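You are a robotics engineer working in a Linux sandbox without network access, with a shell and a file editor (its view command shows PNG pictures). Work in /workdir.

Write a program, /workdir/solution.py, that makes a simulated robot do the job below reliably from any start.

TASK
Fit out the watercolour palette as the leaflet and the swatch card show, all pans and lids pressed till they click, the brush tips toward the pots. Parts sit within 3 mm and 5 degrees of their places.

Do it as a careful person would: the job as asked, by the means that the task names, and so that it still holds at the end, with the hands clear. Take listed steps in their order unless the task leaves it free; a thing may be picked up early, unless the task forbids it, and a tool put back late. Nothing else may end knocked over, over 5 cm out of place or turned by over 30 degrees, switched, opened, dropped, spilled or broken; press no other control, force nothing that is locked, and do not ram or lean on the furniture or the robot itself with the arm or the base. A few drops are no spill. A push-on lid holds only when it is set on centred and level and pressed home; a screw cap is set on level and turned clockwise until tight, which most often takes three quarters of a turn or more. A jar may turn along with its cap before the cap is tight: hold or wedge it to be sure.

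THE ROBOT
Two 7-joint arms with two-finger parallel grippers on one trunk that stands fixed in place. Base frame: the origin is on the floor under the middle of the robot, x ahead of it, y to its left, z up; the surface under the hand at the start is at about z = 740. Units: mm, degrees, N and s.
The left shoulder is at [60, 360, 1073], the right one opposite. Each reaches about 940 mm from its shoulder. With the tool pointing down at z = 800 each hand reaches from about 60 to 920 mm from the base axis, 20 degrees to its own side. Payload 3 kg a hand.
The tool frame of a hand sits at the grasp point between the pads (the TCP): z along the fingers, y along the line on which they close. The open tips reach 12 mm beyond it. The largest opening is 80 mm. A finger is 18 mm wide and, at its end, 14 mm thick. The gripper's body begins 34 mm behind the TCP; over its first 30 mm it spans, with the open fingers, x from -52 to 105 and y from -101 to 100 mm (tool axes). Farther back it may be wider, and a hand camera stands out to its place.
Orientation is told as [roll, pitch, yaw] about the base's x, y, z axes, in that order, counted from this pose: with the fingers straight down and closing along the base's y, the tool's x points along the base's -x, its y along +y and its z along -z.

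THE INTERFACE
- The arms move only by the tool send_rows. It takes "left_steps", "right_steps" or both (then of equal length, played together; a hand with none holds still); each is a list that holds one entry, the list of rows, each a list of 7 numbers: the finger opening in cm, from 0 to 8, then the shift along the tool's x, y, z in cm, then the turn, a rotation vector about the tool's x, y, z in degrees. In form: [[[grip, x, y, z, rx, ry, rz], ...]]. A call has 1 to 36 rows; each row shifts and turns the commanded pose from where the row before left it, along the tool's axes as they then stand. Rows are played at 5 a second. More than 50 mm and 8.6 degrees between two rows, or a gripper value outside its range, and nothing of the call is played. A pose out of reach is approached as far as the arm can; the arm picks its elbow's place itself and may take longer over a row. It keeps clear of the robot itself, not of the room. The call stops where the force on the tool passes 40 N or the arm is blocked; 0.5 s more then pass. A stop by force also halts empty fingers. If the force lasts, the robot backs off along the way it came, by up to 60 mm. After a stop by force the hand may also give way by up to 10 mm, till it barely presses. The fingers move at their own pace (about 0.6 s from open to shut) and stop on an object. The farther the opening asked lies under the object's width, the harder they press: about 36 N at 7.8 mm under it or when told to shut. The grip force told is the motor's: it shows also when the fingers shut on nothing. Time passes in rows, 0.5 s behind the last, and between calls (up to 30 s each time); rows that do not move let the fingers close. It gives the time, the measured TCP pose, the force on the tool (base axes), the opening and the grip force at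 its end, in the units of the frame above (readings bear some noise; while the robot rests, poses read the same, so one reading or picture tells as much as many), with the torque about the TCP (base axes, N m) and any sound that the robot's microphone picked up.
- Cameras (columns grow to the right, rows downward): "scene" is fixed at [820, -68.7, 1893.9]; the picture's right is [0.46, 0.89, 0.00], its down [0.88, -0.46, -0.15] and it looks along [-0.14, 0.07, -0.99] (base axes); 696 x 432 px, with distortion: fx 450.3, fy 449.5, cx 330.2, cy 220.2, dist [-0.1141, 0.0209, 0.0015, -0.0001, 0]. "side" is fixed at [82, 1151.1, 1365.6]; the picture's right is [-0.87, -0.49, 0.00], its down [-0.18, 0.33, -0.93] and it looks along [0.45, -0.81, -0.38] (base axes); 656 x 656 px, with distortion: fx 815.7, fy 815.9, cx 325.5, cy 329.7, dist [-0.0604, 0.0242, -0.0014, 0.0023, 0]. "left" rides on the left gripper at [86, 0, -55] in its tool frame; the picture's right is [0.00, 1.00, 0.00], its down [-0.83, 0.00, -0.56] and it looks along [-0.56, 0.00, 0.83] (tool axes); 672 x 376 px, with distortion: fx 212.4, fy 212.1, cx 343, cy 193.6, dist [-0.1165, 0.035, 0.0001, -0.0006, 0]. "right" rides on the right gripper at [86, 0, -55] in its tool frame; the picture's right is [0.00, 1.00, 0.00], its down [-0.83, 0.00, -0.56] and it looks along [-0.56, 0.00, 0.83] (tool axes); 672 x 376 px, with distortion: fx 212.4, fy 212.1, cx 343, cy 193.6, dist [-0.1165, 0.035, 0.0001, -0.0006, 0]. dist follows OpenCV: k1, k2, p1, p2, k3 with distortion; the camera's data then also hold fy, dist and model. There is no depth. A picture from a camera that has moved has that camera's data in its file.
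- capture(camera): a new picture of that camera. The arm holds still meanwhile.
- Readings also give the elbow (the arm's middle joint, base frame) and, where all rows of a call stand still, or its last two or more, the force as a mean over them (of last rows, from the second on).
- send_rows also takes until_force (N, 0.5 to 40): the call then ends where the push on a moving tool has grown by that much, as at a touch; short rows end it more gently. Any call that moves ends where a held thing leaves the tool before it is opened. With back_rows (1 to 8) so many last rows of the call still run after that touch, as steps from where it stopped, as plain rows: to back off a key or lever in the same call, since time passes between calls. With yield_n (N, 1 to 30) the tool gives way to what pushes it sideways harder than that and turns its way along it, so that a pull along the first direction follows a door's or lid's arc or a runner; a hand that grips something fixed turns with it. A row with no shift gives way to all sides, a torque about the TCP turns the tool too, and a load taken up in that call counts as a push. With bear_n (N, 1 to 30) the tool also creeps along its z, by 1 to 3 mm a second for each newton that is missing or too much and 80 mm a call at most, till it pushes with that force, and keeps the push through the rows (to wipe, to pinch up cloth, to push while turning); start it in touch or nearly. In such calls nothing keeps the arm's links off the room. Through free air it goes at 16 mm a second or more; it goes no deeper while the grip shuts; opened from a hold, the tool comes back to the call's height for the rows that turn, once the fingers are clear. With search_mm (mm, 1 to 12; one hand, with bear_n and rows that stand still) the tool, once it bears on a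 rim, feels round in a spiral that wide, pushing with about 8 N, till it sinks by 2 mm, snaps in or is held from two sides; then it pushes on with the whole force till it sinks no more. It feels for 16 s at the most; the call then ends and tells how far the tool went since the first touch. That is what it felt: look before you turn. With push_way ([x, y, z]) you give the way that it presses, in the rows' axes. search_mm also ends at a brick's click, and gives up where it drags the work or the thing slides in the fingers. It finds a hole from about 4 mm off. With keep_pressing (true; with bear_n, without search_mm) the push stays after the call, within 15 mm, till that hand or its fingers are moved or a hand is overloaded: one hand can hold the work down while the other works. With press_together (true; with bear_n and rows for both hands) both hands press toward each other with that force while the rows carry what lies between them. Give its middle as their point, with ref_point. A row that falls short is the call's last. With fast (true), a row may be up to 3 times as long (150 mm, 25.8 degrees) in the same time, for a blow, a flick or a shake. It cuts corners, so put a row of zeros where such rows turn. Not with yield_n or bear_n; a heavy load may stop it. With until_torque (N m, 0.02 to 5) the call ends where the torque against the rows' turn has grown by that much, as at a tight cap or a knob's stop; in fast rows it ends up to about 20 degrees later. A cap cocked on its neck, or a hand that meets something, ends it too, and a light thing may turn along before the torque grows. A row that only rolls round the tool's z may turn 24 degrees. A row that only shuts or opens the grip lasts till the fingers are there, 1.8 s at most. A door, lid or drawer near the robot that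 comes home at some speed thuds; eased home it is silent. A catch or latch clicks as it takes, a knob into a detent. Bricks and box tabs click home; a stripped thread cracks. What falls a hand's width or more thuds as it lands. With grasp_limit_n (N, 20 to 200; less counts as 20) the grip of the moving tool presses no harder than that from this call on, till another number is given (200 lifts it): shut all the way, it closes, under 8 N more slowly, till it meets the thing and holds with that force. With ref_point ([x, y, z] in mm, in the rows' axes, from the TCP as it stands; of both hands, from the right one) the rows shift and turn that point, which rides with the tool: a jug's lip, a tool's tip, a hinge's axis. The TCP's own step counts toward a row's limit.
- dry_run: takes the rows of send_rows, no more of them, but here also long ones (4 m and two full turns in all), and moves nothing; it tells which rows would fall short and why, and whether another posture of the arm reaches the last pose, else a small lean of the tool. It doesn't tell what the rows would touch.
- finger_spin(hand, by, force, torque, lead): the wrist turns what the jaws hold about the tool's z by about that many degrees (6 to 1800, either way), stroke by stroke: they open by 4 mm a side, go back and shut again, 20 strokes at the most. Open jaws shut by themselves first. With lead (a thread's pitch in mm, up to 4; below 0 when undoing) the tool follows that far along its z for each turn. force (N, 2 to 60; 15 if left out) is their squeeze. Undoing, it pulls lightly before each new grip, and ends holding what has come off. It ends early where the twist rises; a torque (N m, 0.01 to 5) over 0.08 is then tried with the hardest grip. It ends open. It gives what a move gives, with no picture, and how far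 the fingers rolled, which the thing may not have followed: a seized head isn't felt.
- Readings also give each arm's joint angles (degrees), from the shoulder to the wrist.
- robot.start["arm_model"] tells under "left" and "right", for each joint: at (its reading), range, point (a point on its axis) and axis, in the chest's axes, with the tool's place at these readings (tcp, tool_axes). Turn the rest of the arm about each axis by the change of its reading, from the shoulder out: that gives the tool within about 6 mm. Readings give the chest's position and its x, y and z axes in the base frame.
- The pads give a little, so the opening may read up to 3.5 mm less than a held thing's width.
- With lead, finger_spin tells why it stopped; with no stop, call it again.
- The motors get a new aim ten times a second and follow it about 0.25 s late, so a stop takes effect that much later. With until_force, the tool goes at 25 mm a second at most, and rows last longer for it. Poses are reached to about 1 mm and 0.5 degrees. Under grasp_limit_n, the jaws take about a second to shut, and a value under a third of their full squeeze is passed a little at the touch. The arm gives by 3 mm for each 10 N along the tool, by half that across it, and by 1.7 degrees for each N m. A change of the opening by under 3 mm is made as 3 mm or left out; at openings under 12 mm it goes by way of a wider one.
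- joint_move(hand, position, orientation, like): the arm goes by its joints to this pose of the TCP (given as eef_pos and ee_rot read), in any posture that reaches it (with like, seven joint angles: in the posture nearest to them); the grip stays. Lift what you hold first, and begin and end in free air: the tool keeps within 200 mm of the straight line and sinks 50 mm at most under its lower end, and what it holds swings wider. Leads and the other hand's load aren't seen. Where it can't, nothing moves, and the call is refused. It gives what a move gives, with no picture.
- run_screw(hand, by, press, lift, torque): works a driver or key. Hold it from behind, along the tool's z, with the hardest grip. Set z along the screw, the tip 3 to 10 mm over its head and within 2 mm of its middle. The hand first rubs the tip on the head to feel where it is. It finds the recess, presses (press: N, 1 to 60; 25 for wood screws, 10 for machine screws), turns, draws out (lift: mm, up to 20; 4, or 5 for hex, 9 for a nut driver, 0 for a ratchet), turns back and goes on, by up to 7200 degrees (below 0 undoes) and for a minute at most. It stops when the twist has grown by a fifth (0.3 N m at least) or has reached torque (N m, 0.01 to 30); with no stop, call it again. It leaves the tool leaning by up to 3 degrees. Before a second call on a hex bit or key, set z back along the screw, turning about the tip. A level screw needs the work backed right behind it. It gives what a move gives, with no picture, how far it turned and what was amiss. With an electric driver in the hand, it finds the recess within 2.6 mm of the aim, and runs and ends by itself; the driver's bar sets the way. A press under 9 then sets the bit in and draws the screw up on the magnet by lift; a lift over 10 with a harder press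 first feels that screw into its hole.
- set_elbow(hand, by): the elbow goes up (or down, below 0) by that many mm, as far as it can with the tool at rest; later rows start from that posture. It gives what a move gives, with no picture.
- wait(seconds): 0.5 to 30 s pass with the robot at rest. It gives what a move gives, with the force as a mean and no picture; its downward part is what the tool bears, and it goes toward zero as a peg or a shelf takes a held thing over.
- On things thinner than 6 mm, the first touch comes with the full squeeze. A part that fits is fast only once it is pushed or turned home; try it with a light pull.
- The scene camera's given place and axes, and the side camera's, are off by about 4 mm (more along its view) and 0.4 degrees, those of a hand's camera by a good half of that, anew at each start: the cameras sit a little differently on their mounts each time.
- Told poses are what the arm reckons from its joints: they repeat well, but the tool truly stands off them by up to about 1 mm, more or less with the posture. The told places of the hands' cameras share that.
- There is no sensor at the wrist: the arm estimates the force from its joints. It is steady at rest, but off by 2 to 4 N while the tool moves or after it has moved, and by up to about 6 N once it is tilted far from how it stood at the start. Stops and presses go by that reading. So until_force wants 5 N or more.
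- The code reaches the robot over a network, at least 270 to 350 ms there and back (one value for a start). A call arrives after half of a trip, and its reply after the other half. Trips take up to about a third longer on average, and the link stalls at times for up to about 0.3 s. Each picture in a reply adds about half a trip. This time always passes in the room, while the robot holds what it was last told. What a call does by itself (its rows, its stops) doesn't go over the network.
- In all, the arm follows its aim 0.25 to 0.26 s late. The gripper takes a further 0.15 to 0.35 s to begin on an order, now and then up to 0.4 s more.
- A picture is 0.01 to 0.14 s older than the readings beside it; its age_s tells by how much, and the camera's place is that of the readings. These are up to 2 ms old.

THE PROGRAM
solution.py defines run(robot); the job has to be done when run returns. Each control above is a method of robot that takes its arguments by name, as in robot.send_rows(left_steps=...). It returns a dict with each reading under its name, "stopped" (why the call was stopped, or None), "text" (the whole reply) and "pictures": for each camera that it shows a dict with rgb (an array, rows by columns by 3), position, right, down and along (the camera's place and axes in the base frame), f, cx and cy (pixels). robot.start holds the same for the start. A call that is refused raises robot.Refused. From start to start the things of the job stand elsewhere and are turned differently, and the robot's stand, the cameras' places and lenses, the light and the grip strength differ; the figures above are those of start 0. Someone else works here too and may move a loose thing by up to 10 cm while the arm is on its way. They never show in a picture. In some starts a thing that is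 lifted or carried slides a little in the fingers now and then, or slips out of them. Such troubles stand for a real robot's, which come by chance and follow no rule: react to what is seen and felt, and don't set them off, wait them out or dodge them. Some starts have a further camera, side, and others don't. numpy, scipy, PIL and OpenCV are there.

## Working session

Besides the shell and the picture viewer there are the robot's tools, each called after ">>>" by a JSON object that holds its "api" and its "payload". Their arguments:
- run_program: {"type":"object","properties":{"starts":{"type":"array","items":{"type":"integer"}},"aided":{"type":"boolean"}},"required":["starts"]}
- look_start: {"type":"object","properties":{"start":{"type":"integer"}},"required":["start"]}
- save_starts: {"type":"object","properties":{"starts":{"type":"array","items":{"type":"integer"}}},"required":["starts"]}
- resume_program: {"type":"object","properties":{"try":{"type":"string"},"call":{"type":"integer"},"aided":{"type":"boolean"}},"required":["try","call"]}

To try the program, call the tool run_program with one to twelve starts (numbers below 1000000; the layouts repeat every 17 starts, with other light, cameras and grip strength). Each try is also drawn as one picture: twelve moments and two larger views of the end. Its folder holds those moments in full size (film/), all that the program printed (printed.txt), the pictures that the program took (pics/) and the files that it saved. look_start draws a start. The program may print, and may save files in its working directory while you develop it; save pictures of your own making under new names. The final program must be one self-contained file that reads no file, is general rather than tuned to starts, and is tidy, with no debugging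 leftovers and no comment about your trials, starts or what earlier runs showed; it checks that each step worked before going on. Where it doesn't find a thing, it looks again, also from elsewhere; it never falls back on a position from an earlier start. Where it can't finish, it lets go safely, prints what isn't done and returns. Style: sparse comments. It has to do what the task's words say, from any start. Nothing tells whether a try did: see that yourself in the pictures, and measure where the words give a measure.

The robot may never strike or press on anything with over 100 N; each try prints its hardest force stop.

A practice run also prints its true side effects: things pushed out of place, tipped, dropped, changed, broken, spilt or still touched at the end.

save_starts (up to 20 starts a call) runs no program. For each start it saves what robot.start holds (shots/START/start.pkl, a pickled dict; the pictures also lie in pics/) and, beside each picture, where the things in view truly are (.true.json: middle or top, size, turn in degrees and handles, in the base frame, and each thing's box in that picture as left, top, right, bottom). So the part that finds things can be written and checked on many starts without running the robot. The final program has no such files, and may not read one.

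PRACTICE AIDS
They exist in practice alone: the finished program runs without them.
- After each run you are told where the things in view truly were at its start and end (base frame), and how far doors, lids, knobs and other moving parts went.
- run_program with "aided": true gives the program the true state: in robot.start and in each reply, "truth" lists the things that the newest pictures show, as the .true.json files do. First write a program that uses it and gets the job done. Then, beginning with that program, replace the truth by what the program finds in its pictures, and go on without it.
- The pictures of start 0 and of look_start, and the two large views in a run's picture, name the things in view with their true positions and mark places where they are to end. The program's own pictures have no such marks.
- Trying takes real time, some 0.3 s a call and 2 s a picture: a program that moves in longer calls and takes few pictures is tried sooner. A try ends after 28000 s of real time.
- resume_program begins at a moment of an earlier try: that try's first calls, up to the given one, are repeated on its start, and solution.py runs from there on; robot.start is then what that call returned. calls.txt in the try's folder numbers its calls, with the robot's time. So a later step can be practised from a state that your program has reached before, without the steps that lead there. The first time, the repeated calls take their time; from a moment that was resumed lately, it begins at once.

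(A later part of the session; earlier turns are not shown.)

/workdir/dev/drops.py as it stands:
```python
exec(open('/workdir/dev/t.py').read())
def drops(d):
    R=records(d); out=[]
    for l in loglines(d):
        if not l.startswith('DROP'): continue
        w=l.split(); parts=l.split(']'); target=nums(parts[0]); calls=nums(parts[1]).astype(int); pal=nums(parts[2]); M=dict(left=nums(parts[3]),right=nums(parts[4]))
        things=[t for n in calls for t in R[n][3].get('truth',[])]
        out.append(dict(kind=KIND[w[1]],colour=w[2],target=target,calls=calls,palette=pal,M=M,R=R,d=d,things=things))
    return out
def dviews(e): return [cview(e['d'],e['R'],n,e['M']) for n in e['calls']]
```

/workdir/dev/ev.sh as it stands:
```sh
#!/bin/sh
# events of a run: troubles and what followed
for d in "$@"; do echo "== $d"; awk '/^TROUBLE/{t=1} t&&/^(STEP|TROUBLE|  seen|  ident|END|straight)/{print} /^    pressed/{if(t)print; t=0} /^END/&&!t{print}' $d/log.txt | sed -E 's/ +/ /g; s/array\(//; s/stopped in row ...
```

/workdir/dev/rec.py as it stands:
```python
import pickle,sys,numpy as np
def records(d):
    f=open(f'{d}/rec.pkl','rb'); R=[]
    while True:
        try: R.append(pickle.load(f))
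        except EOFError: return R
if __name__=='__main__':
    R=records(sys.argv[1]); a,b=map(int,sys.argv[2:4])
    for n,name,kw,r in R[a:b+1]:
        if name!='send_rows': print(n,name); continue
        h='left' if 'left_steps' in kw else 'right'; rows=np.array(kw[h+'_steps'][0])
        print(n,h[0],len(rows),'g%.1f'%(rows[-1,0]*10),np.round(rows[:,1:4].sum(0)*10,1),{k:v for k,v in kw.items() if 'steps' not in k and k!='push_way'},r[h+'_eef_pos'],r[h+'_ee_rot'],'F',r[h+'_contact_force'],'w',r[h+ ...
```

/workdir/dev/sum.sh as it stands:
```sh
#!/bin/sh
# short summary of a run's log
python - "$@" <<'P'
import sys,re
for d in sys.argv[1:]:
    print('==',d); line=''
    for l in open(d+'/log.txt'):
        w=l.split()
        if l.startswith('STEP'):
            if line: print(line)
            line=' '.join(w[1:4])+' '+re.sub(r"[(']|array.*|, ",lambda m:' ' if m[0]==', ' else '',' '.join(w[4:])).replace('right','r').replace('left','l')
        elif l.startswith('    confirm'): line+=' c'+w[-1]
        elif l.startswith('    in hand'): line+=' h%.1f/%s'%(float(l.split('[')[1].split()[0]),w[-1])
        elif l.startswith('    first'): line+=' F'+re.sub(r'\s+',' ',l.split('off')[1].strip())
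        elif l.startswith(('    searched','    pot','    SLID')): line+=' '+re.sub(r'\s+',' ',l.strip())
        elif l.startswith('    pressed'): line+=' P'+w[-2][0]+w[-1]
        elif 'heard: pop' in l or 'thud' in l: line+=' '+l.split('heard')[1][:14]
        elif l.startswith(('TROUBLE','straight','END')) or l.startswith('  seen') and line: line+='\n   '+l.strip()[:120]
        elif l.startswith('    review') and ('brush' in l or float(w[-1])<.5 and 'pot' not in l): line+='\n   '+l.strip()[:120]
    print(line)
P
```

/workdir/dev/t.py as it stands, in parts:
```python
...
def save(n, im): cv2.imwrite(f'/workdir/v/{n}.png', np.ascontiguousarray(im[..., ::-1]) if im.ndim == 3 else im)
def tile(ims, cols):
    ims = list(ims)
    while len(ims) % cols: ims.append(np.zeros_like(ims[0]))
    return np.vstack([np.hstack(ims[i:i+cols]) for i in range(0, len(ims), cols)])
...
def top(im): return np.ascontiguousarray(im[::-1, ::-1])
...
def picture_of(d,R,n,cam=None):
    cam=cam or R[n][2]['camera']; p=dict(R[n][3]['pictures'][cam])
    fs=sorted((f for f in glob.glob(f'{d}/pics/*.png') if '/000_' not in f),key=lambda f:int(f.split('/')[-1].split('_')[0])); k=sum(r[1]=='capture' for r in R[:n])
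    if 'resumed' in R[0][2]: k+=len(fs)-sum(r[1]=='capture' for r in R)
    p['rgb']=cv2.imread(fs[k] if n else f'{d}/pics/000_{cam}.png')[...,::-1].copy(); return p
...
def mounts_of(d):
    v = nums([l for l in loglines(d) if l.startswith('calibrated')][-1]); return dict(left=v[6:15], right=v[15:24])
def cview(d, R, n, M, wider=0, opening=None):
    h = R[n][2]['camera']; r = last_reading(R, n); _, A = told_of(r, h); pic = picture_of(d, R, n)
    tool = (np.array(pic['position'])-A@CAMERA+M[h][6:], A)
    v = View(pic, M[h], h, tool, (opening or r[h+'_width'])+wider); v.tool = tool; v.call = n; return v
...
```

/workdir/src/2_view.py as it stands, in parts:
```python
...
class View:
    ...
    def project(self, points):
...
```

```bash
cd /workdir; dev/ev.sh runs/021_start36 | head -30; echo; n=$(grep -n '^STEP green pot' runs/021_start36/log.txt | head -1 | cut -d: -f1); sed -n "$n,+42p" runs/021_start36/log.txt | cut -c1-210 | sed -E 's/ +/ /g'
```

```text
== runs/021_start36
TROUBLE 339  8 (right hand): the held thing left the tool
TROUBLE 340 the black pan is not in the hand
 seen pan 0 [ 766.77 -208. 740. 64.46] 1.23 [0.64 0.66 1.3 ] 1
 identified 0 [ 767.01 -207.71 740. 65.1 0. 0. ] [0.7 0.43 0.16] 0.77 1.4
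STEP black pan 736.5 ('right', 0, 0, 0, 10.0, 0, 0, [686.96, -18.6 , 752. , 450.47]))
 pressed black pan True -0.95
TROUBLE 411 the palette is not where it was
TROUBLE 414  3 (right hand): the force on the tool changed by as much as was asked
TROUBLE 418  3 (right hand): the force on the tool changed by as much as was asked
TROUBLE 422  3 (right hand): the force on the tool changed by as much as was asked
TROUBLE 425  3 (right hand): the force on the tool changed by as much as was asked
TROUBLE 429  2 (right hand): the force on the tool changed by as much as was asked
TROUBLE 432  3 (right hand): the force on the tool changed by as much as was asked
TROUBLE 436  3 (right hand): the force on the tool changed by as much as was asked
TROUBLE 439  3 (right hand): the force on the tool changed by as much as was asked
TROUBLE 443  3 (right hand): the force on the tool changed by as much as was asked
TROUBLE 447  3 (right hand): the force on the tool changed by as much as was asked
TROUBLE 451  3 (right hand): the force on the tool changed by as much as was asked
TROUBLE 455  3 (right hand): the force on the tool changed by as much as was asked
TROUBLE 459  3 (right hand): the force on the tool changed by as much as was asked
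TROUBLE 463  3 (right hand): the force on the tool changed by as much as was asked
TROUBLE 466  2 (right hand): the force on the tool changed by as much as was asked
TROUBLE 469  3 (right hand): the force on the tool changed by as much as was asked
TROUBLE 472  3 (right hand): the force on the tool changed by as much as was asked
TROUBLE 476  3 (right hand): the force on the tool changed by as much as was asked
TROUBLE 480  3 (right hand): the force on the tool changed by as much as was asked
TROUBLE 484  3 (right hand): the force on the tool changed by as much as was asked
TROUBLE 488  3 (right hand): the force on the tool changed by as much as was asked
TROUBLE 492  3 (right hand): the force on the tool changed by as much as was asked

STEP green pot 814.5 ('right', 315, 0, 0, 10.0, 0, 0, array([681.77, -96.74, 751. , 0.7 ]))
 move right [719.28 -59.82 853. 120.1 -20.2 0.1 ] miss [0.6 0.8 0.5] [ 0.1 -0. -0. ]
 move right [ 681.17 -479.75 853. -45. 0. 0. ] miss [-0.49 0.34 -1.1 ] [-0.3 0.3 0.1]
 slack right 403 [ 0.62 0.27 -0.1 ] aim off [-0.28 0.44 -0.78]
 confirm green pot [403] [ 679.96 -480.3 740. 0. 0. 0. ] moved [-1.21 -0.55 0. 0. ] 0.58
 move right [ 679.96 -480.3 798. -45. 0. 0. ] miss [ 0.66 -0.5 0.06] [0.2 0.1 0.1]
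 move right [ 679.96 -480.3 768. -45. 0. 0. ] miss [-0.14 -0.6 0.16] [0.2 0.1 0.1]
 gripped 39.1 44.0 offset [0.31 0. 9.16]
 slack right 408 [ 0.89 0.17 -0.1 ] aim off [ 0.17 -0.41 0.1 ]
 in hand 408 [-0.65 0.76 -0. ] 0.82
 move right [ 680.09 -480.91 793.8 -45.1 -0.1 -0.1 ] miss [ 0.2 0.5 -0.14] [-0. -0.1 0. ]
 move right [681.79 -97.17 814.8 -44.3 0. 0. ] miss [-1.5 0.56 -0.94] [-0.2 0. -0.3]
 slack right 411 [ 0.71 -0.23 0.05] aim off [-1.18 -0.02 -0.48]
 in hand 411 [-5.75 -0.12 -0. ] 0.22
 palette [411] [691.81 2.04 739.54 271.33 0.01 -0.14] 0.28
TROUBLE 411 the palette is not where it was
 move right [ 679.98 -480.73 793.87 -45. 0. 0. ] miss [-0.27 -0.17 1.74] [ 0.3 -0.2 0. ]
 reply 414 ["stopped in row 3 (right hand): the force on the tool changed by as much as was asked; the commanded pose now lies on the row's line, as far along as the tool got"]
TROUBLE 414 stopped in row 3 (right hand): the force on the tool changed by as much as was asked; the commanded pose now lies on the row's line, as far along as the tool got
 move right [ 681.51 -482.5 793.87 -45.1 0.5 -0. ] miss [ 1. -0.6 0.64] [-0. -0. -0.]
 move right [ 670.01 -420.43 794. -45.1 0. 0. ] miss [0.8 0.13 0.5 ] [ 0.2 -0. -0. ]
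 reply 418 ["stopped in row 3 (right hand): the force on the tool changed by as much as was asked; the commanded pose now lies on the row's line, as far along as the tool got"]
TROUBLE 418 stopped in row 3 (right hand): the force on the tool changed by as much as was asked; the commanded pose now lies on the row's line, as far along as the tool got
 move right [ 671.71 -420.8 793.85 -45.1 0.1 0.1 ] miss [-0.3 -0.3 -0.34] [ 0.1 -0. 0.1]
 move right [ 670.01 -420.43 793.85 -45.2 0. 0. ] miss [-0.5 0.33 -0.14] [-0. -0.1 -0.1]
 reply 422 ["stopped in row 3 (right hand): the force on the tool changed by as much as was asked; the commanded pose now lies on the row's line, as far along as the tool got"]
TROUBLE 422 stopped in row 3 (right hand): the force on the tool changed by as much as was asked; the commanded pose now lies on the row's line, as far along as the tool got
 move right [ 670.01 -420.43 793.8 -45.1 0. 0. ] miss [-0.2 -0.07 -1.09] [0.1 0. 0.1]
 reply 425 ["stopped in row 3 (right hand): the force on the tool changed by as much as was asked; the commanded pose now lies on the row's line, as far along as the tool got"]
TROUBLE 425 stopped in row 3 (right hand): the force on the tool changed by as much as was asked; the commanded pose now lies on the row's line, as far along as the tool got
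 move right [ 671.41 -420.4 793.9 -45.1 0.2 0.1 ] miss [-0.2 -0.2 -0.69] [-0. 0. 0.]
 move right [ 670.01 -420.43 793.9 -45.1 0. 0. ] miss [0.2 0.23 0.31] [-0.1 -0.2 -0. ]
 reply 429 ["stopped in row 2 (right hand): the force on the tool changed by as much as was asked; the commanded pose now lies on the row's line, as far along as the tool got"]
TROUBLE 429 stopped in row 2 (right hand): the force on the tool changed by as much as was asked; the commanded pose now lies on the row's line, as far along as the tool got
 move right [ 670.01 -420.43 793.8 -45.2 0. 0. ] miss [-0.3 -0.27 0.01] [ 0. 0.3 -0.1]
 reply 432 ["stopped in row 3 (right hand): the force on the tool changed by as much as was asked; the commanded pose now lies on the row's line, as far along as the tool got"]
TROUBLE 432 stopped in row 3 (right hand): the force on the tool changed by as much as was asked; the commanded pose now lies on the row's line, as far along as the tool got
 move right [ 671.11 -420.3 793.9 -45.2 -0. 0.3 ] miss [-0.2 -0.2 -0.8] [ 0.1 -0. 0. ]
 move right [ 670.01 -420.43 793.9 -45.2 0. 0. ] miss [-0.1 -0.27 -0.4 ] [-0.2 -0. 0. ]
 reply 436 ["stopped in row 3 (right hand): the force on the tool changed by as much as was asked; the commanded pose now lies on the row's line, as far along as the tool got"]
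TROUBLE 436 stopped in row 3 (right hand): the force on the tool changed by as much as was asked; the commanded pose now lies on the row's line, as far along as the tool got
 move right [ 670.01 -420.43 793.8 -45.2 0. 0. ] miss [ 0.1 0.33 -1.19] [-0.1 -0.2 -0. ]
 reply 439 ["stopped in row 3 (right hand): the force on the tool changed by as much as was asked; the commanded pose now lies on the row's line, as far along as the tool got"]
```

View /workdir/runs/021_start36/film.png

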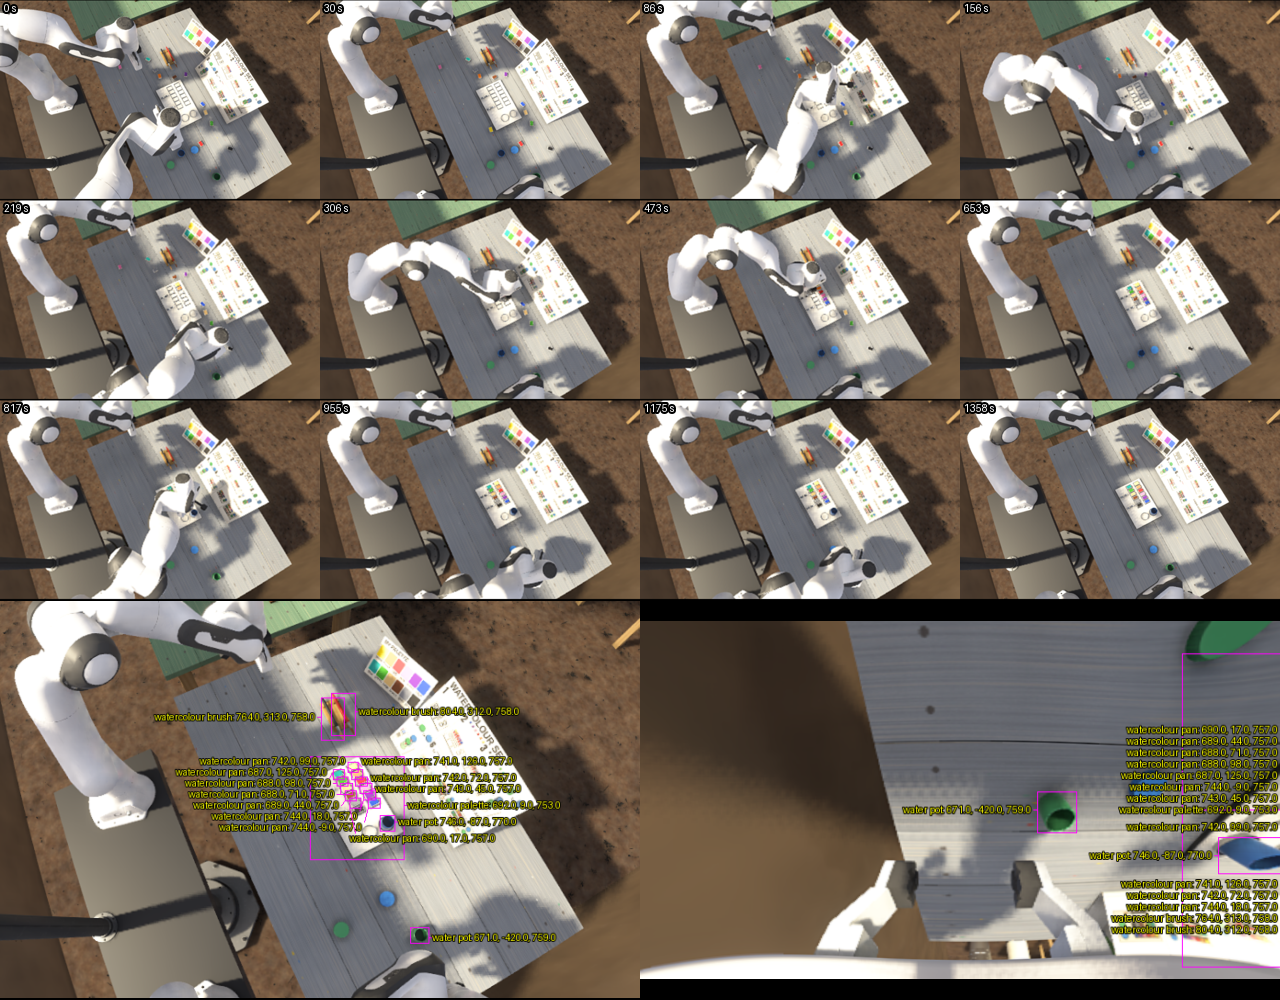

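```bash
cd /workdir && python dev/rec.py runs/021_start36 406 418 | cut -c1-200; cat > /tmp/v1.py <<'E'
exec(open('/workdir/dev/t.py').read())
d='runs/021_start36'; R=records(d)
save('a',tile([cv2.resize(top(picture_of(d,R,n)['rgb'])[0:300,136:536],None,fx=1.5,fy=1.5) for n in (408,411)],2))
E
python /tmp/v1.py; dev/ev.sh runs/021_start35 | awk '{k=$1; c[k]++} /^(TROUBLE|STEP|END)/{print; n=0; next} n++<4{print}' | cut -c1-120
```

```text
406 r 5 g50.0 [ 0.3 -0.  30. ] {'until_force': 12} [679.8, -481.2, 768.1] [-0.2, 0.1, -45.1] F [0.2, -1.1, 0.5] w 50.5 0.0 t 828.2 []
407 r 3 g0.0 [0. 0. 0.] {} [679.8, -481.1, 768.1] [-0.1, 0.1, -45.1] F [0.1, -1.1, 0.5] w 39.1 44.0 t 830.1 []
408 capture
409 r 3 g0.0 [  0.   -0.  -25.6] {} [680.0, -480.6, 793.6] [-0.1, 0.0, -45.1] F [0.7, -0.5, -1.6] w 38.4 43.7 t 832.6 []
410 r 13 g0.0 [268.8 273.6 -21.1] {} [680.0, -96.8, 813.8] [0.2, 0.0, -44.0] F [2.8, -1.2, -1.5] w 38.0 43.9 t 836.1 []
411 capture
412 r 3 g0.0 [0. 0. 0.] {} [680.1, -97.2, 813.6] [0.2, 0.0, -44.0] F [2.8, -1.5, -1.7] w 38.0 43.6 t 838.1 []
413 r 13 g0.0 [-268.7 -274.    19.6] {} [679.6, -480.7, 795.4] [-0.3, -0.2, -45.0] F [1.4, -0.6, -0.3] w 38.0 43.9 t 841.8 []
414 r 3 g0.0 [-0.   0.1 18.6] {'until_force': 12} [681.4, -482.3, 787.3] [0.0, -0.5, -45.1] F [0.4, -0.2, -0.9] w 38.0 43.5 t 843.5 ["stopped in row 3 (right hand): the force on the tool changed by as
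415 r 3 g0.0 [0. 0. 0.] {} [682.2, -482.9, 787.9] [0.0, -0.6, -45.1] F [0.2, -0.6, -1.3] w 38.0 43.8 t 845.0 []
416 r 2 g0.0 [-0.1  0.  -6.4] {} [682.4, -482.9, 794.3] [0.0, -0.5, -45.1] F [1.6, -0.6, -0.9] w 38.0 43.8 t 846.3 []
417 r 3 g0.0 [52.5 35.6 -0.3] {} [670.7, -420.1, 794.3] [-0.2, 0.0, -45.1] F [0.6, 0.7, -0.2] w 38.0 44.0 t 847.8 []
418 r 3 g0.0 [ 0.2 -0.2 18.4] {'until_force': 12} [671.6, -420.6, 786.6] [0.1, -0.1, -45.1] F [-0.3, 0.5, 1.1] w 38.0 44.1 t 849.5 ["stopped in row 3 (right hand): the force on the tool changed by as 
== runs/021_start35
TROUBLE 76 the yellow pan is not in the hand
 seen pan 0 [ 601.91 -178.9 740. 130.79] 1.32 [0.75 0.68 2.32] 1
 identified 0 [ 600.8 -180.57 740. 131.04 0. 0. ] [0.53 0.53 0.1 ] 0.63 1.95
STEP yellow pan 252.9 ('left', 180, 0, 0, 10.0, 0, 0, [691.97, 116.2 , 752. , 90.09]))
 pressed yellow pan True -1.16
TROUBLE 222  3 (left hand): the held thing left the tool
TROUBLE 223 the teal pan is not in the hand
 seen pan 0 [643.13 273.34 740. 130.73] 1.43 [0.72 0.72 0.22] 1
 identified 0 [641.96 273.41 740. 130.99 0. 0. ] [ 0.73 0.23 -0. 0.33 0.33 -0.34] 0.76 0.59
STEP teal pan 550.0 ('left', 90, 0, 0, 10.0, 0, 0, [670. , 210. , 740. , 130.99]))
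STEP teal pan 580.1 ('left', 180, 0, 0, 10.0, 0, 0, [637.84, 115.76, 752. , 90.11]))
 pressed teal pan True -0.75
TROUBLE 342  6 (left hand): the held thing left the tool
TROUBLE 343 the grey pan is not in the hand
 seen pan 0 [639.49 10.85 751. 92.07] 1.19 [0.82 0.66 1.48] 1
 identified 2 [636.78 8.36 750.22 90.81 5.25 -1.19] [-0.14 -0.14 0.08 -0.25 -0.28 -0.28 -0.35 -0.07 -0.1 ] 0.59 0.02
 seen pan 1 [683.01 36.87 764. 88.26] 0.9 [0.72 0.6 1.65] 1
 identified 2 [689.85 28.59 764.83 98.14 0.75 -6.22] [-0. 0.14 -0.04 -0.14] 0.42 1.88
TROUBLE 507 the hand fell short
straightened left [-18.7, 15.1, 0.4, 122.9, -0.3, 41.8, -18.2]
 seen pan 0 [639.51 10.87 751. 91.53] 1.02 [0.86 0.73 1.41] 1
 identified 2 [640.87 8.72 750.63 90.57 6.3 -1.56] [-0.3 -0.21 -0.15 -0.13 -0.7 -0.24 -0.35] 0.47 0.06
 seen pan 0 [685.18 11.82 764. 90.19] 0.73 [0.74 0.66 5.25] 1
STEP grey pan 2006.7 ('left', 90, 0, 0, 10.0, 0, 0, [490. , 0. , 740. , 96.12]))
TROUBLE 855 the grey pan is not where it was
 seen pan 1 [571.05 -6.16 751. 82. ] 0.85 [0.53 0.47 3.02] 1
 identified 0 [572.2 -2.04 747.77 71.06 14.64 2.61] [ 0.24 -0.2 0.3 0.33 0.28 0.33 0.26 0.27] 0.41 1.57
 seen pan 0 [687.31 110.47 759. 89.71] 0.8 [0.55 0.69 3.19] 1
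 identified 1 [689.48 102.4 764.1 65.6 5.15 -3.26] [-1.41 -0.31 -0.23 -0.3 -0.39 -0.39 -0.13 -0.39] 0.33 4.43
STEP grey pan 3466.0 None
TROUBLE 1432 the grey pan cannot be taken where it seems to be
 seen pan 1 [682.78 54.58 764. 101.85] 0.84 [0.45 0.49 1.23] 1
 identified 1 [684.43 52.06 763.93 97.63 3.82 4.59] [0.01] 0.33 4.37
 seen pan 0 [686.06 41.77 764. 89.38] 0.73 [0.69 0.74 3.59] 1
 identified 2 [688.48 43.68 764.59 88.86 0.18 0.38] [-1.25 -0.18 -0.28] 0.4 2.5
STEP grey pan 4066.2 ('left', 270, 10, 0, 10.0, 3, 0, [640. , 210. , 740. , 58.82]))
STEP grey pan 4092.4 ('left', 180, 0, 0, 10.0, 0, 0, [638.06, 8.18, 752. , 90.14]))
 pressed grey pan True -0.97
TROUBLE 1718  6 (right hand): the held thing left the tool
TROUBLE 1719 the blue pot is not in the hand
 seen pot 0 [ 775.22 -364.89 740. 0. ] 1.33 [0.89 0.6 3.16] 1
straightened right [-17.4, 15.2, -1.1, 122.6, 0.3, 42.3, -18.6]
 identified 0 [ 774.43 -365.19 740. 0. 0. 0. ] [ 0.5 -0.22] 0.64 2.84
STEP blue pot 4231.7 ('right', 315, 0, 0, 10.0, 0, 0, [692.33, -96.26, 751. , 0.11]))
 pressed blue pot False 1.04
END [] 18 4455.5
```

View /workdir/v/a.png

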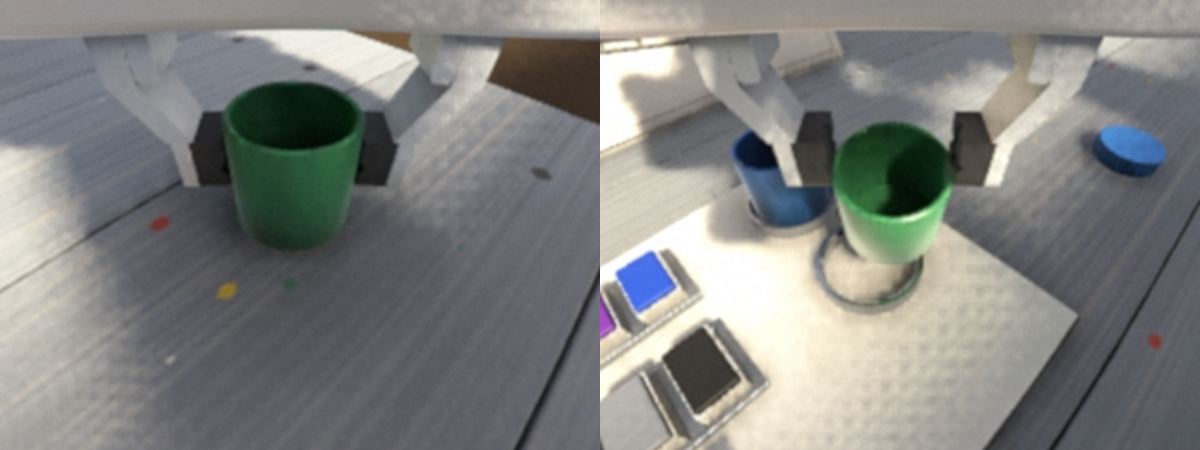

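```bash
cd /workdir && n=$(grep -n '^STEP grey pan' runs/021_start35/log.txt | head -1 | cut -d: -f1); sed -n "$n,+60p" runs/021_start35/log.txt | grep -v slack | cut -c1-190 | sed -E 's/ +/ /g'; grep -E '^  (seen|ident|fell)' runs/021_start35/log.txt | wc -l;  grep -E '^  fell' runs/021_start35/log.txt
```

```text
STEP grey pan 714.1 ('left', 180, 0, 0, 10.0, 0, 0, array([638.08, 7.84, 752. , 89.98]))
 move right [637.53 33.96 920. 89.9 0.57 -0.3 ] miss [-0.77 -0.6 -1.59] [-0. 0.07 -0. ]
 move right [ 600. -540. 920. 0. 0. 0.] miss [-1.23 -0.94 -1.59] [0.1 0.2 0.1]
 move left [ 616.25 235.76 843.2 -153.83 0. 0. ] miss [ 0.35 0.18 -0.11] [0.2 0.3 0.07]
 confirm grey pan [335] [618.04 235.01 740. 24.8 0. 0. ] moved [ 1.79 -0.75 0. -1.37] 0.62
 move left [ 618.04 235.01 798. -155.2 0. 0. ] miss [-0.69 -0.02 -0.06] [-0.1 -0.1 0.1]
 move left [ 618.04 235.01 758.2 -155.2 0. 0. ] miss [ 0.11 -0.22 -0.06] [-0.1 -0.1 0.1]
 gripped 28.9 33.8 offset [ 0.02 -0. 12.14]
 in hand 340 [-0.17 0.55 0. ] 0.47
 hue grey grey [-0.48 -0.46 -0.38]
 move left [ 618.23 234.95 784.02 -155.3 0.1 0.1 ] miss [-0.1 0. 0.21] [ 0. -0. -0.]
 reply 342 ['stopped in row 6 (left hand): the held thing left the tool; the commanded pose is now the measured one']
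TROUBLE 342 stopped in row 6 (left hand): the held thing left the tool; the commanded pose is now the measured one
TROUBLE 343 the grey pan is not in the hand
 move left [ 629.93 103.75 928.92 -116.9 0.2 -0.3 ] miss [-0.3 -0.3 0.01] [-0.1 0. 0.1]
 move left [639.58 -31.14 928.92 -90. -20. 0. ] miss [ 0.75 -0.91 -0.39] [ 0.07 0. -0.19]
 move left [655.07 26.67 928.92 60. -20. 0. ] miss [-0.31 1. 0.38] [-0.27 -0.1 -0.09]
palette again [639.74 -0.05 740. 270.19 0. 0. ] 0.6350275067285346
 palette [346, 348] [639.63 0.17 739.92 270.14 -0.28 0.01] 0.73
 move left [647.54 72.66 889.31 -60. -20. 0. ] miss [ 1.22 -0.2 -0.21] [-0.1 -0. 0.28]
 move left [647.54 134.53 889.31 60. -20. 0. ] miss [-0.99 -0.15 -0.31] [ 0.4 -0.1 -0.28]
 seen pan 0 [639.49 10.85 751. 92.07] 1.19 [0.82 0.66 1.48] 1
 move left [638.86 12.6 840.88 -70. 10. 0. ] miss [-0.39 0.19 0.33] [0.23 0.2 0.2 ]
 move left [676.58 32.26 829.9 30. -20. 0. ] miss [ 0.5 -0.68 -0.05] [ 0.23 -0. -0.09]
 move left [676.79 31.66 840.88 30.1 -20. -0.2 ] miss [-0.3 0. -0.18] [-0.03 0. 0.09]
 move left [638.07 9.65 840.88 40. 10. 0. ] miss [-0.18 0.41 0.62] [ 0.23 -0.1 0.2 ]
 confirm None pan [354, 356, 359] [637.84 7.65 750.1 93.45 5.95 -4.33] moved [-1.66 -3.2 -0.9 1.37] 0.44
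 confirm None pan [354, 356, 359] [639.79 2.74 746.19 89.59 -12.81 -1.16] moved [ 0. -5.99 0.19 -1.44] 0.45
 confirm None pan [354, 356, 359] [636.78 8.36 750.22 90.81 5.25 -1.19] moved [-3.65 -2.95 -0.78 0.48] 0.59
 confirm None pan [354, 356, 359] [639.04 18.77 755.94 91.22 8.39 -3.98] moved [-0.9 6.15 1.34 1.1 ] 0.36
 confirm None pan [354, 356, 359] [634.15 17.69 755.95 90.01 3.25 1.68] moved [-4.85 5.24 1.35 0.45] 0.38
 confirm None pan [354, 356, 359] [635.1 20.32 764.35 90.49 2.69 1.49] moved [-5.49 4.85 0.35 1.31] 0.35
 confirm None pan [354, 356, 359] [636.28 18.34 763.05 90.18 0.63 1.66] moved [-3.31 2.87 -0.95 0.13] 0.35
 confirm None pan [354, 356, 359] [639.98 12.34 751.61 99.63 1.92 -10.14] moved [ 0.58 1.4 0.61 -1.81] 0.34
 confirm None pan [354, 356, 359] [635.43 15.43 754.58 89.93 3.96 0.33] moved [ 0.94 3.97 -0.02 -3.01] 0.45
 identified 2 [636.78 8.36 750.22 90.81 5.25 -1.19] [-0.14 -0.14 0.08 -0.25 -0.28 -0.28 -0.35 -0.07 -0.1 ] 0.59 0.02
 seen pan 1 [683.01 36.87 764. 88.26] 0.9 [0.72 0.6 1.65] 1
 move left [682.38 38.62 840.88 -70. 10. 0. ] miss [ 0.08 -0.15 -0.93] [ 0.17 0.2 -0.2 ]
 move left [704.43 73.96 829.9 60. -20. 0. ] miss [0.47 0.45 0.25] [0.17 0.1 0.09]
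 move left [705.12 74.48 840.88 59.9 -20.1 -0.2 ] miss [-0.4 -0.1 -0.08] [-0.03 0. 0.09]
 move left [681.59 35.67 840.88 40. 10. 0. ] miss [-0.67 -0.99 0.52] [0.22 0.1 0.1 ]
 confirm None pan [361, 363, 366] [685.52 32.33 763.08 90.45 0.82 5.67] moved [ 2.51 -4.54 -0.92 2.19] 0.45
 confirm None pan [361, 363, 366] [689.85 28.59 764.83 98.14 0.75 -6.22] moved [ 3.79 -4.16 0.83 -1.25] 0.42
 confirm None pan [361, 363, 366] [690.31 28.68 766.48 95.92 1.89 -8.46] moved [ 3.27 -3.38 2.48 -4.94] 0.48
 confirm None pan [361, 363, 366] [687.86 41.81 758.99 88.56 0.04 1.97] moved [-1.14 -3.93 -0.01 8.15] 0.44
 identified 2 [689.85 28.59 764.83 98.14 0.75 -6.22] [-0. 0.14 -0.04 -0.14] 0.42 1.88
 seen pan 0 [637.15 36.91 759. 97.59] 0.86 [0.5 0.69 6.43] 1
 move left [636.51 38.66 840.88 -70. 10. 0. ] miss [0.44 0.05 0.14] [-0.13 0.1 -0.2 ]
320
  fell back on pan [620.89 151.76 740.    58.96   0.     0.  ] 0.7613938239466633
```

```bash
cd /workdir && cat dev/t_drop.py; grep -nE '^  (seen|ident|fell)|^STEP|^TROUB' runs/021_start35/log.txt | awk '/^[0-9]+:  seen/{s=$0} {print}' | grep -E '\[ ?6[12][0-9]\.[0-9]* +1[45][0-9]' | cut -c1-160; cat > /tmp/v1.py <<'E'
exec(open('/workdir/dev/t.py').read())
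d='runs/021_start35'; R=records(d); M=mounts_of(d)
ims=[]
for n in (346,348,350,352):
    v=cview(d,R,n,M); c=v.project(np.array([621,152,746.]))
    ims.append(top(cv2.resize(cv2.getRectSubPix(v.rgb,(130,100),tuple(map(float,c))),None,fx=4,fy=4,interpolation=cv2.INTER_CUBIC)))
save('a',tile(ims,2))
E
python /tmp/v1.py
```

```text
exec(open('/workdir/dev/drops.py').read())
d=sys.argv[1]; D=drops(d); L=loglines(d)
b=Bench.__new__(Bench); b.parts=[]; b.stands=[]; b.phantoms=[]; b.leads=[]; b.fixtures=[block(pose_at(0,0),0,0,5000,5000,0)]; b.palette=D[0]['palette']
named={}
for l in L:
    if l.startswith('    confirm') and 'None' not in l:
        w=l.split(); named.setdefault((w[1],w[2]),nums(l.split(']')[1])[:4])
for l in L:
    if l.startswith('  seen'):
        k=KIND[l.split()[1]]; P=pose_at(*nums(l.split(']')[0])[:4]); p=Part(k,P)
        p.colour=next((c for (c,kk),q in named.items() if kk==k.name and np.linalg.norm(q[:2]-P[:2])<8),None)
        if P[0]>300 and not any(np.linalg.norm(q.pose[:2]-P[:2])<10 for q in b.parts): b.parts.append(p)
for k in KINDS:
    for p in b.of_kind(k):
        if p.colour is None: p.colour=next(c for c in k.places if not b.find(k,c))
        p.looks=[(10,np.array([0 if c==p.colour else 9 for c in k.places],float))]
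for c in COLOURS[:3]:
    p=b.find(PAN,c); p.done=True; p.pose=b.home(p)
names=['palette', 'blue pot', 'green pot', 'red brush', 'black brush'] + [c+' pan' for c in COLOURS[:11]]
for e in D:
    vs=dviews(e); b.palette=e['palette']; name=e['colour']+' '+e['kind'].name
    T=dict(zip(names,e['R'][e['calls'][-1]][3]['truth'])).get(name)
    print('=====',name,e['target'],T and (T['centre'],T['yaw'],T['tilt'],T['foot_top_z']))
    for nm,t in zip(names,e['R'][e['calls'][-1]][3]['truth']):
        q=nm!='palette' and b.find(KIND[nm.split()[1]],nm.split()[0])
        if q and not q.done and q.kind is not BRUSH and np.linalg.norm(q.pose[:2]-t['centre'][:2])>4: q.pose=pose_at(*t['centre'][:2],t['foot_top_z'][0],t['yaw'])
    old=b.find(e['kind'],e['colour']); b.parts.remove(old)
    if len(sys.argv)>2 and not re.search(sys.argv[2],name):
        if T: old.pose=pose_at(*T['centre'][:2],T['foot_top_z'][0],T['yaw'])
        b.parts.append(old); continue
    save('drop_'+d[-2:]+name.replace(' ','_'),tile([top(v.rgb) for v in (vs[4],vs[1])],2))
    ch=Bench.choose
    def choose(kind,found,sure):
        for sc,p in sorted(found,key=lambda f:-f[0])[:6]: print('     cand',round(sc,2),p.kind.quarters,p.pose[:4],p.dbg,p.thru,b.is_borne(p),b.clashes(p))
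        ch(b,kind,found,sure)
    if len(sys.argv)>2: b.choose=choose
    b.look_closely=lambda place:[vs[0],vs[4],vs[2]]
    t0=time.time(); b.take_in([vs[4],vs[1]],e['target']-170,e['target']+170,True)
    p=b.find(e['kind'],e['colour']); print('  ->',p and (p.kind.quarters,p.pose),'%.0fs'%(time.time()-t0))
    if not p:
        old.pose=pose_at(*T['centre'][:2],T['foot_top_z'][0],T['yaw']) if T else pose_at(0,0); b.parts.append(old)
    else: p.looks=old.looks
580:  seen pan 2 [621.11 151.78 751.    63.9 ] 0.71 [0.29 0.48 0.06] 1
597:  identified 0 [622.65 155.1  740.    59.97   0.     0.  ] [0.26 0.08 0.4  0.21 0.19 0.15 0.35 0.26 0.18] 0.4 0.12
1792:  seen pan 0 [622.86 155.1  740.    54.03] 0.62 [0.28 0.64 0.11] 1
1807:  identified 0 [620.89 151.76 740.    58.96   0.     0.  ] [ 0.37  0.18  0.27  0.22  0.13 -0.18  0.28] 0.39 0.43
2260:  fell back on pan [620.89 151.76 740.    58.96   0.     0.  ] 0.7613938239466633
2578:  seen pan 0 [622.96 154.99 740.    55.54] 0.61 [0.3  0.61 0.06] 1
2591:  identified 0 [625.16 153.36 746.11  58.82  -6.91 -10.04] [0.34 0.23 0.34 0.11 0.24] 0.48 1.89
```

View /workdir/v/a.png

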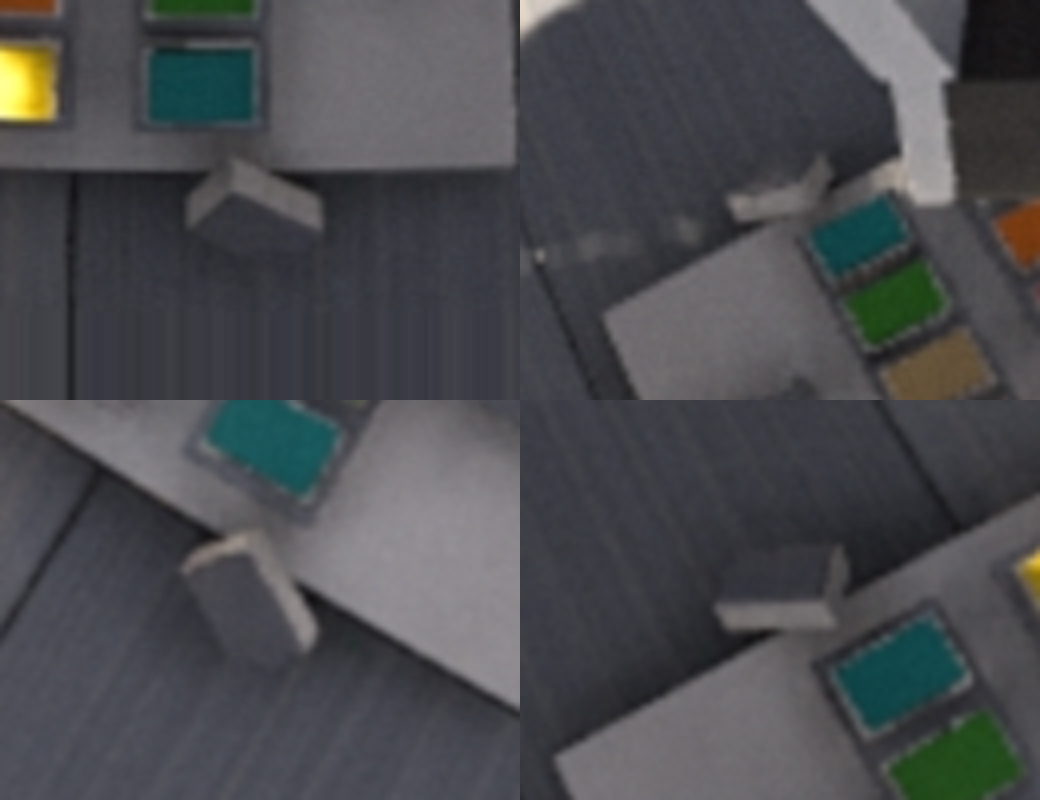

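```bash
cd /workdir && sed -n '580,597p' runs/021_start35/log.txt | grep -v slack | cut -c1-150 | sed -E 's/ +/ /g'; tail -n +2591 runs/021_start35/log.txt | grep -A14 -m1 '^STEP grey' | grep -E 'confirm|gripped|STEP' | cut -c1-150; grep -A14 '^STEP grey pan 4066' runs/021_start35/log.txt | grep -E 'confirm|gripped|STEP' | cut -c1-150
```

```text
 seen pan 2 [621.11 151.78 751. 63.9 ] 0.71 [0.29 0.48 0.06] 1
 move left [620.47 153.53 840.88 -70. 10. 0. ] miss [0.3 0.23 0.14] [-0.13 -0.1 0.39]
 move left [663.94 151.78 829.9 0. -20. 0. ] miss [ 0.46 0.03 -0.76] [-0.27 0.3 -0.09]
 move left [664.2 151.74 840.88 0.1 -20.3 0.3 ] miss [-0.3 0.1 0.4] [-0.03 -0.1 0.09]
 move left [619.68 150.58 840.88 40. 10. 0. ] miss [-0.38 -0.14 -0.4 ] [ 0.35 0.3 -0.3 ]
 confirm None pan [382, 384, 387] [621.98 151.86 748.55 60.08 -6.7 1.45] moved [ 0.87 0.08 -2.45 -3.83] 0.38
 confirm None pan [382, 384, 387] [617.93 154.65 754.43 72.91 2.21 2. ] moved [-2.63 5.45 -0.17 1. ] 0.31
 confirm None pan [382, 384, 387] [622.65 155.1 740. 59.97 0. 0. ] moved [-0.1 -0.99 0. 3.07] 0.4
 confirm None pan [382, 384, 387] [622.86 155.29 750.93 62.74 0.05 -2.6 ] moved [ 1.49 3.91 -0.07 -3.96] 0.43
 confirm None pan [382, 384, 387] [622.9 153.88 751.42 60.27 -7.14 -2.31] moved [ 1.96 3.07 -3.18 -3.8 ] 0.45
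 confirm None pan [382, 384, 387] [619.76 148.59 750.12 59.85 0.62 -1.13] moved [-1.35 -1.47 -0.88 -3.2 ] 0.33
 confirm None pan [382, 384, 387] [625.57 153.37 746.34 58.39 -6.64 -12.95] moved [ 4.88 2.32 0.34 -3.85] 0.51
 confirm None pan [382, 384, 387] [621.31 152.54 740. 65.3 0. 0. ] moved [-0.57 -1.7 0. 0.17] 0.35
 confirm None pan [382, 384, 387] [619.34 149.03 753.07 59.67 -0.76 -4.5 ] moved [-1.59 0.42 -1.53 -2.79] 0.36
 identified 0 [622.65 155.1 740. 59.97 0. 0. ] [0.26 0.08 0.4 0.21 0.19 0.15 0.35 0.26 0.18] 0.4 0.12
STEP grey pan 4066.2 ('left', 270, 10, 0, 10.0, 3, 0, array([640.  , 210.  , 740.  ,  58.82]))
    confirm grey pan [1658] [625.39 153.05 746.11  60.02  -6.91 -10.04] moved [ 0.23 -0.31  0.    1.19] 0.68
    gripped 19.1 33.6 offset [ 1.65  0.   16.58]
STEP grey pan 4066.2 ('left', 270, 10, 0, 10.0, 3, 0, array([640.  , 210.  , 740.  ,  58.82]))
    confirm grey pan [1658] [625.39 153.05 746.11  60.02  -6.91 -10.04] moved [ 0.23 -0.31  0.    1.19] 0.68
    gripped 19.1 33.6 offset [ 1.65  0.   16.58]
```

```bash
cd /workdir && for s in 34 35 37 38 39; do echo $s $(grep 'review .* brush' runs/021_start$s/log.txt | sed -E 's/ +review //; s/ brush \[[^]]*\]//; s/ +/ /g; s/\[ ?/[/' | awk '{print $1 $2 "/" $NF}'); done; dev/sum.sh runs/021_start38 | head -8 | cut -c1-200; grep -E 'colours|hue (yel|bei|ora)' runs/021_start38/log.txt | cut -c1-200; grep -A22 '^STEP black brush' runs/021_start34/log.txt | grep -E 'confirm|gripped|in hand|first|pressed|palette' | cut -c1-140; grep -h 'in hand' runs/02[01]_*/log.txt | awk '{s=$NF; if (s<0.3) print}' 
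```

```text
34 red[0.18/0.79 black[-0.68/0.71 black[-1.99/0.68 red[-0.66/0.74
35 red[0.91/0.71 black[-0.12/0.68 black[-1.78/0.6 red[-0.6/0.7
37 red[0.88/0.82 black[-0.02/0.72 black[-1.19/0.78 red[-0.2/0.76
38 red[0.27/0.7 black[-1.22/0.69 red[-1.01/0.76 black[-2.46/0.72 black[-2.23/0.7 black[-0.35/0.5 red[-0.56/0.5 black[0.58/0.47
39 red[-0.33/0.64 black[-0.15/0.58 black[-0.01/0.63 red[-0.13/0.73
== runs/021_start38
 c0.61 c0.66 c0.63 c0.62 c0.51 c0.69 c0.5
yellow pan 223.8 l 0 0 0 10.0 0 0  c0.88 h-0.9/0.3
   TROUBLE 99 the yellow pan is of another colour
yellow pan 254.0 r 0 0 0 10.0 0 0  c0.51
yellow pan 283.9 l 180 0 0 10.0 0 0  c0.56 h-0.6/0.61 h-0.1/0.74 h0.2/0.75 F[0.5 0.1 0.46] 0.82 PT-0.28
orange pan 322.1 l 0 0 0 10.0 0 0  c0.77 h-0.3/0.65 h0.1/0.17 h0.1/0.6 F[-0.16 -0.45 0.08] 0.33 PT-0.77
red pan 356.5 r 0 0 0 10.0 0 0  c0.57 h-1.0/0.57 h0.5/0.63 h-0.2/0.67 F[ 1.44 -0.16 3.03] 3.17 searched [-2.88 0.2 0.23] 0.36 PT-0.94
  colours [('black', 0.5, 3.9), ('red', 1.5, 1.9), ('brown', 0.1, 1.5), ('green', 0.8, 3.5), ('yellow', 2.0, 0.0), ('orange', 2.4, 0.0), ('pink', 2.2, 0.2), ('grey', 0.0, 0.1), ('beige', 2.0, 0.0)]
  colours [('black', 0.5, 3.9), ('red', 0.9, 3.0), ('brown', 0.1, 1.5), ('green', 0.8, 3.5), ('yellow', 2.0, 0.0), ('orange', 2.4, 0.0), ('pink', 2.2, 0.2), ('grey', 0.0, 0.1), ('beige', 2.0, 0.0)]
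  colours [('black', 0.5, 3.9), ('red', 0.9, 3.0), ('brown', 0.3, 2.0), ('green', 0.8, 3.5), ('yellow', 2.0, 0.0), ('orange', 2.4, 0.0), ('pink', 2.2, 0.2), ('grey', 0.0, 0.1), ('beige', 2.0, 0.0)]
  colours [('black', 0.5, 3.9), ('red', 0.9, 3.0), ('brown', 0.3, 2.0), ('green', 0.8, 3.5), ('beige', 1.0, 0.1), ('yellow', 2.3, 0.1), ('pink', 2.2, 0.3), ('grey', 0.0, 0.1), ('orange', 3.2, 0.1)]
  colours [('black', 0.5, 3.9), ('red', 0.9, 3.0), ('brown', 0.3, 2.0), ('green', 0.8, 3.5), ('beige', 1.0, 0.1), ('yellow', 2.1, 0.1), ('pink', 2.2, 0.3), ('grey', 0.0, 0.1), ('orange', 3.2, 0.1)]
  colours [('black', 0.5, 3.9), ('red', 0.9, 3.0), ('brown', 0.3, 2.0), ('green', 0.8, 3.5), ('beige', 1.0, 0.1), ('yellow', 2.1, 0.1), ('pink', 2.5, 0.2), ('grey', 0.0, 0.1), ('orange', 3.2, 0.1)]
  colours [('red', 0.9, 3.1), ('brown', 0.3, 2.1), ('green', 0.8, 3.5), ('beige', 1.0, 0.1), ('yellow', 2.1, 0.1), ('pink', 2.5, 0.4), ('grey', 0.0, 1.0), ('orange', 3.2, 0.1)]
  colours [('red', 0.9, 3.1), ('brown', 0.3, 2.1), ('green', 0.8, 3.4), ('beige', 1.0, 0.1), ('yellow', 2.1, 0.1), ('pink', 2.5, 0.3), ('grey', 0.0, 1.0), ('orange', 3.1, 0.1)]
    hue yellow orange [-0.96 -1.53 -2.34]
  colours [('red', 0.9, 3.5), ('brown', 0.3, 3.0), ('green', 0.8, 3.4), ('beige', 1.0, 0.0), ('orange', 1.3, 1.7), ('pink', 2.5, 0.3), ('grey', 0.0, 0.9), ('yellow', 3.2, 0.0)]
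  colours [('red', 0.9, 3.5), ('brown', 0.3, 3.0), ('green', 0.8, 3.4), ('beige', 1.0, 0.0), ('orange', 1.3, 1.7), ('pink', 2.5, 0.3), ('grey', 0.0, 0.9), ('yellow', 3.2, 0.0)]
    hue yellow yellow [ 0.07 -0.06 -1.06]
  colours [('red', 0.9, 3.5), ('brown', 0.3, 3.8), ('beige', 1.0, 1.5), ('orange', 1.3, 3.5), ('pink', 2.5, 1.5), ('grey', 0.0, 1.8)]
  colours [('red', 0.9, 3.5), ('brown', 0.3, 3.8), ('beige', 1.0, 1.5), ('orange', 1.3, 3.5), ('pink', 2.5, 1.5), ('grey', 0.0, 1.8)]
    hue orange orange [-1.01 -1.56 -2.31]
  colours [('red', 0.9, 3.5), ('brown', 0.3, 3.8), ('beige', 1.0, 1.5), ('pink', 2.5, 1.5), ('grey', 0.0, 1.8)]
  colours [('red', 0.9, 3.5), ('brown', 0.3, 3.8), ('beige', 1.0, 1.5), ('pink', 2.5, 1.5), ('grey', 0.0, 1.8)]
  colours [('brown', 0.3, 3.8), ('beige', 1.0, 1.5), ('pink', 2.5, 1.5), ('grey', 0.0, 1.8)]
  colours [('brown', 0.3, 3.8), ('beige', 1.0, 1.5), ('pink', 2.5, 1.5), ('grey', 0.0, 1.8)]
  colours [('brown', 0.3, 3.8), ('beige', 1.0, 3.3), ('grey', 0.0, 3.3)]
  colours [('brown', 0.3, 3.8), ('beige', 1.0, 3.3), ('grey', 0.0, 3.3)]
  colours [('brown', 0.3, 3.8), ('beige', 1.0, 3.3), ('grey', 0.0, 3.3)]
  colours [('brown', 0.3, 3.8), ('beige', 1.0, 3.3), ('grey', 0.0, 3.3)]
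  colours [('brown', 0.3, 3.8), ('beige', 1.0, 3.3), ('grey', 0.0, 3.3)]
  colours [('brown', 0.3, 3.8), ('beige', 1.0, 3.3), ('grey', 0.0, 3.3)]
  colours [('brown', 0.3, 3.8), ('beige', 1.0, 3.3), ('grey', 0.0, 3.3)]
  colours [('brown', 0.3, 3.8), ('beige', 1.0, 3.3), ('grey', 0.0, 3.3)]
  colours [('brown', 0.3, 3.8), ('beige', 1.0, 3.3), ('grey', 0.0, 3.3)]
  colours [('brown', 0.3, 3.8), ('beige', 1.0, 3.3), ('grey', 0.0, 3.3)]
    hue beige beige [ 0.06 -0.14 -0.52]
    confirm black brush [410] [717.   218.21 753.   274.88   0.     0.  ] moved [ 1.28 -1.9   0.    1.97] 0.64
    gripped 8.8 45.4 offset [ 0.54 -0.    7.92]
    in hand 415 [-0.53 -0.06  0.  ] 0.54
    in hand 418 [-1.51  0.35 -0.  ] 0.66
    palette [418] [591.02   0.5  740.13 269.89   0.04  -0.26] 0.8
    in hand 420 [-0.7   0.31 -0.  ] 0.71
    palette [418, 420] [590.95   0.57 740.36 269.89   0.06  -0.25] 0.79
    first black brush off [-0.28 -0.04 -0.17] -0.1
    in hand 295 [2.86 0.38 0.01] 0.26
    in hand 153 [ 0.47 -0.51  0.  ] 0.16
    in hand 206 [ 0.3 -0.8  0. ] 0.19
    in hand 280 [ 0.49 -0.03  0.  ] 0.24
    in hand 337 [-0.17  0.02  0.  ] 0.23
    in hand 411 [-5.75 -0.12 -0.  ] 0.22
    in hand 152 [ 0.12 -0.54  0.  ] 0.17
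    in hand 329 [ 0.66 -0.32  0.  ] 0.28
```

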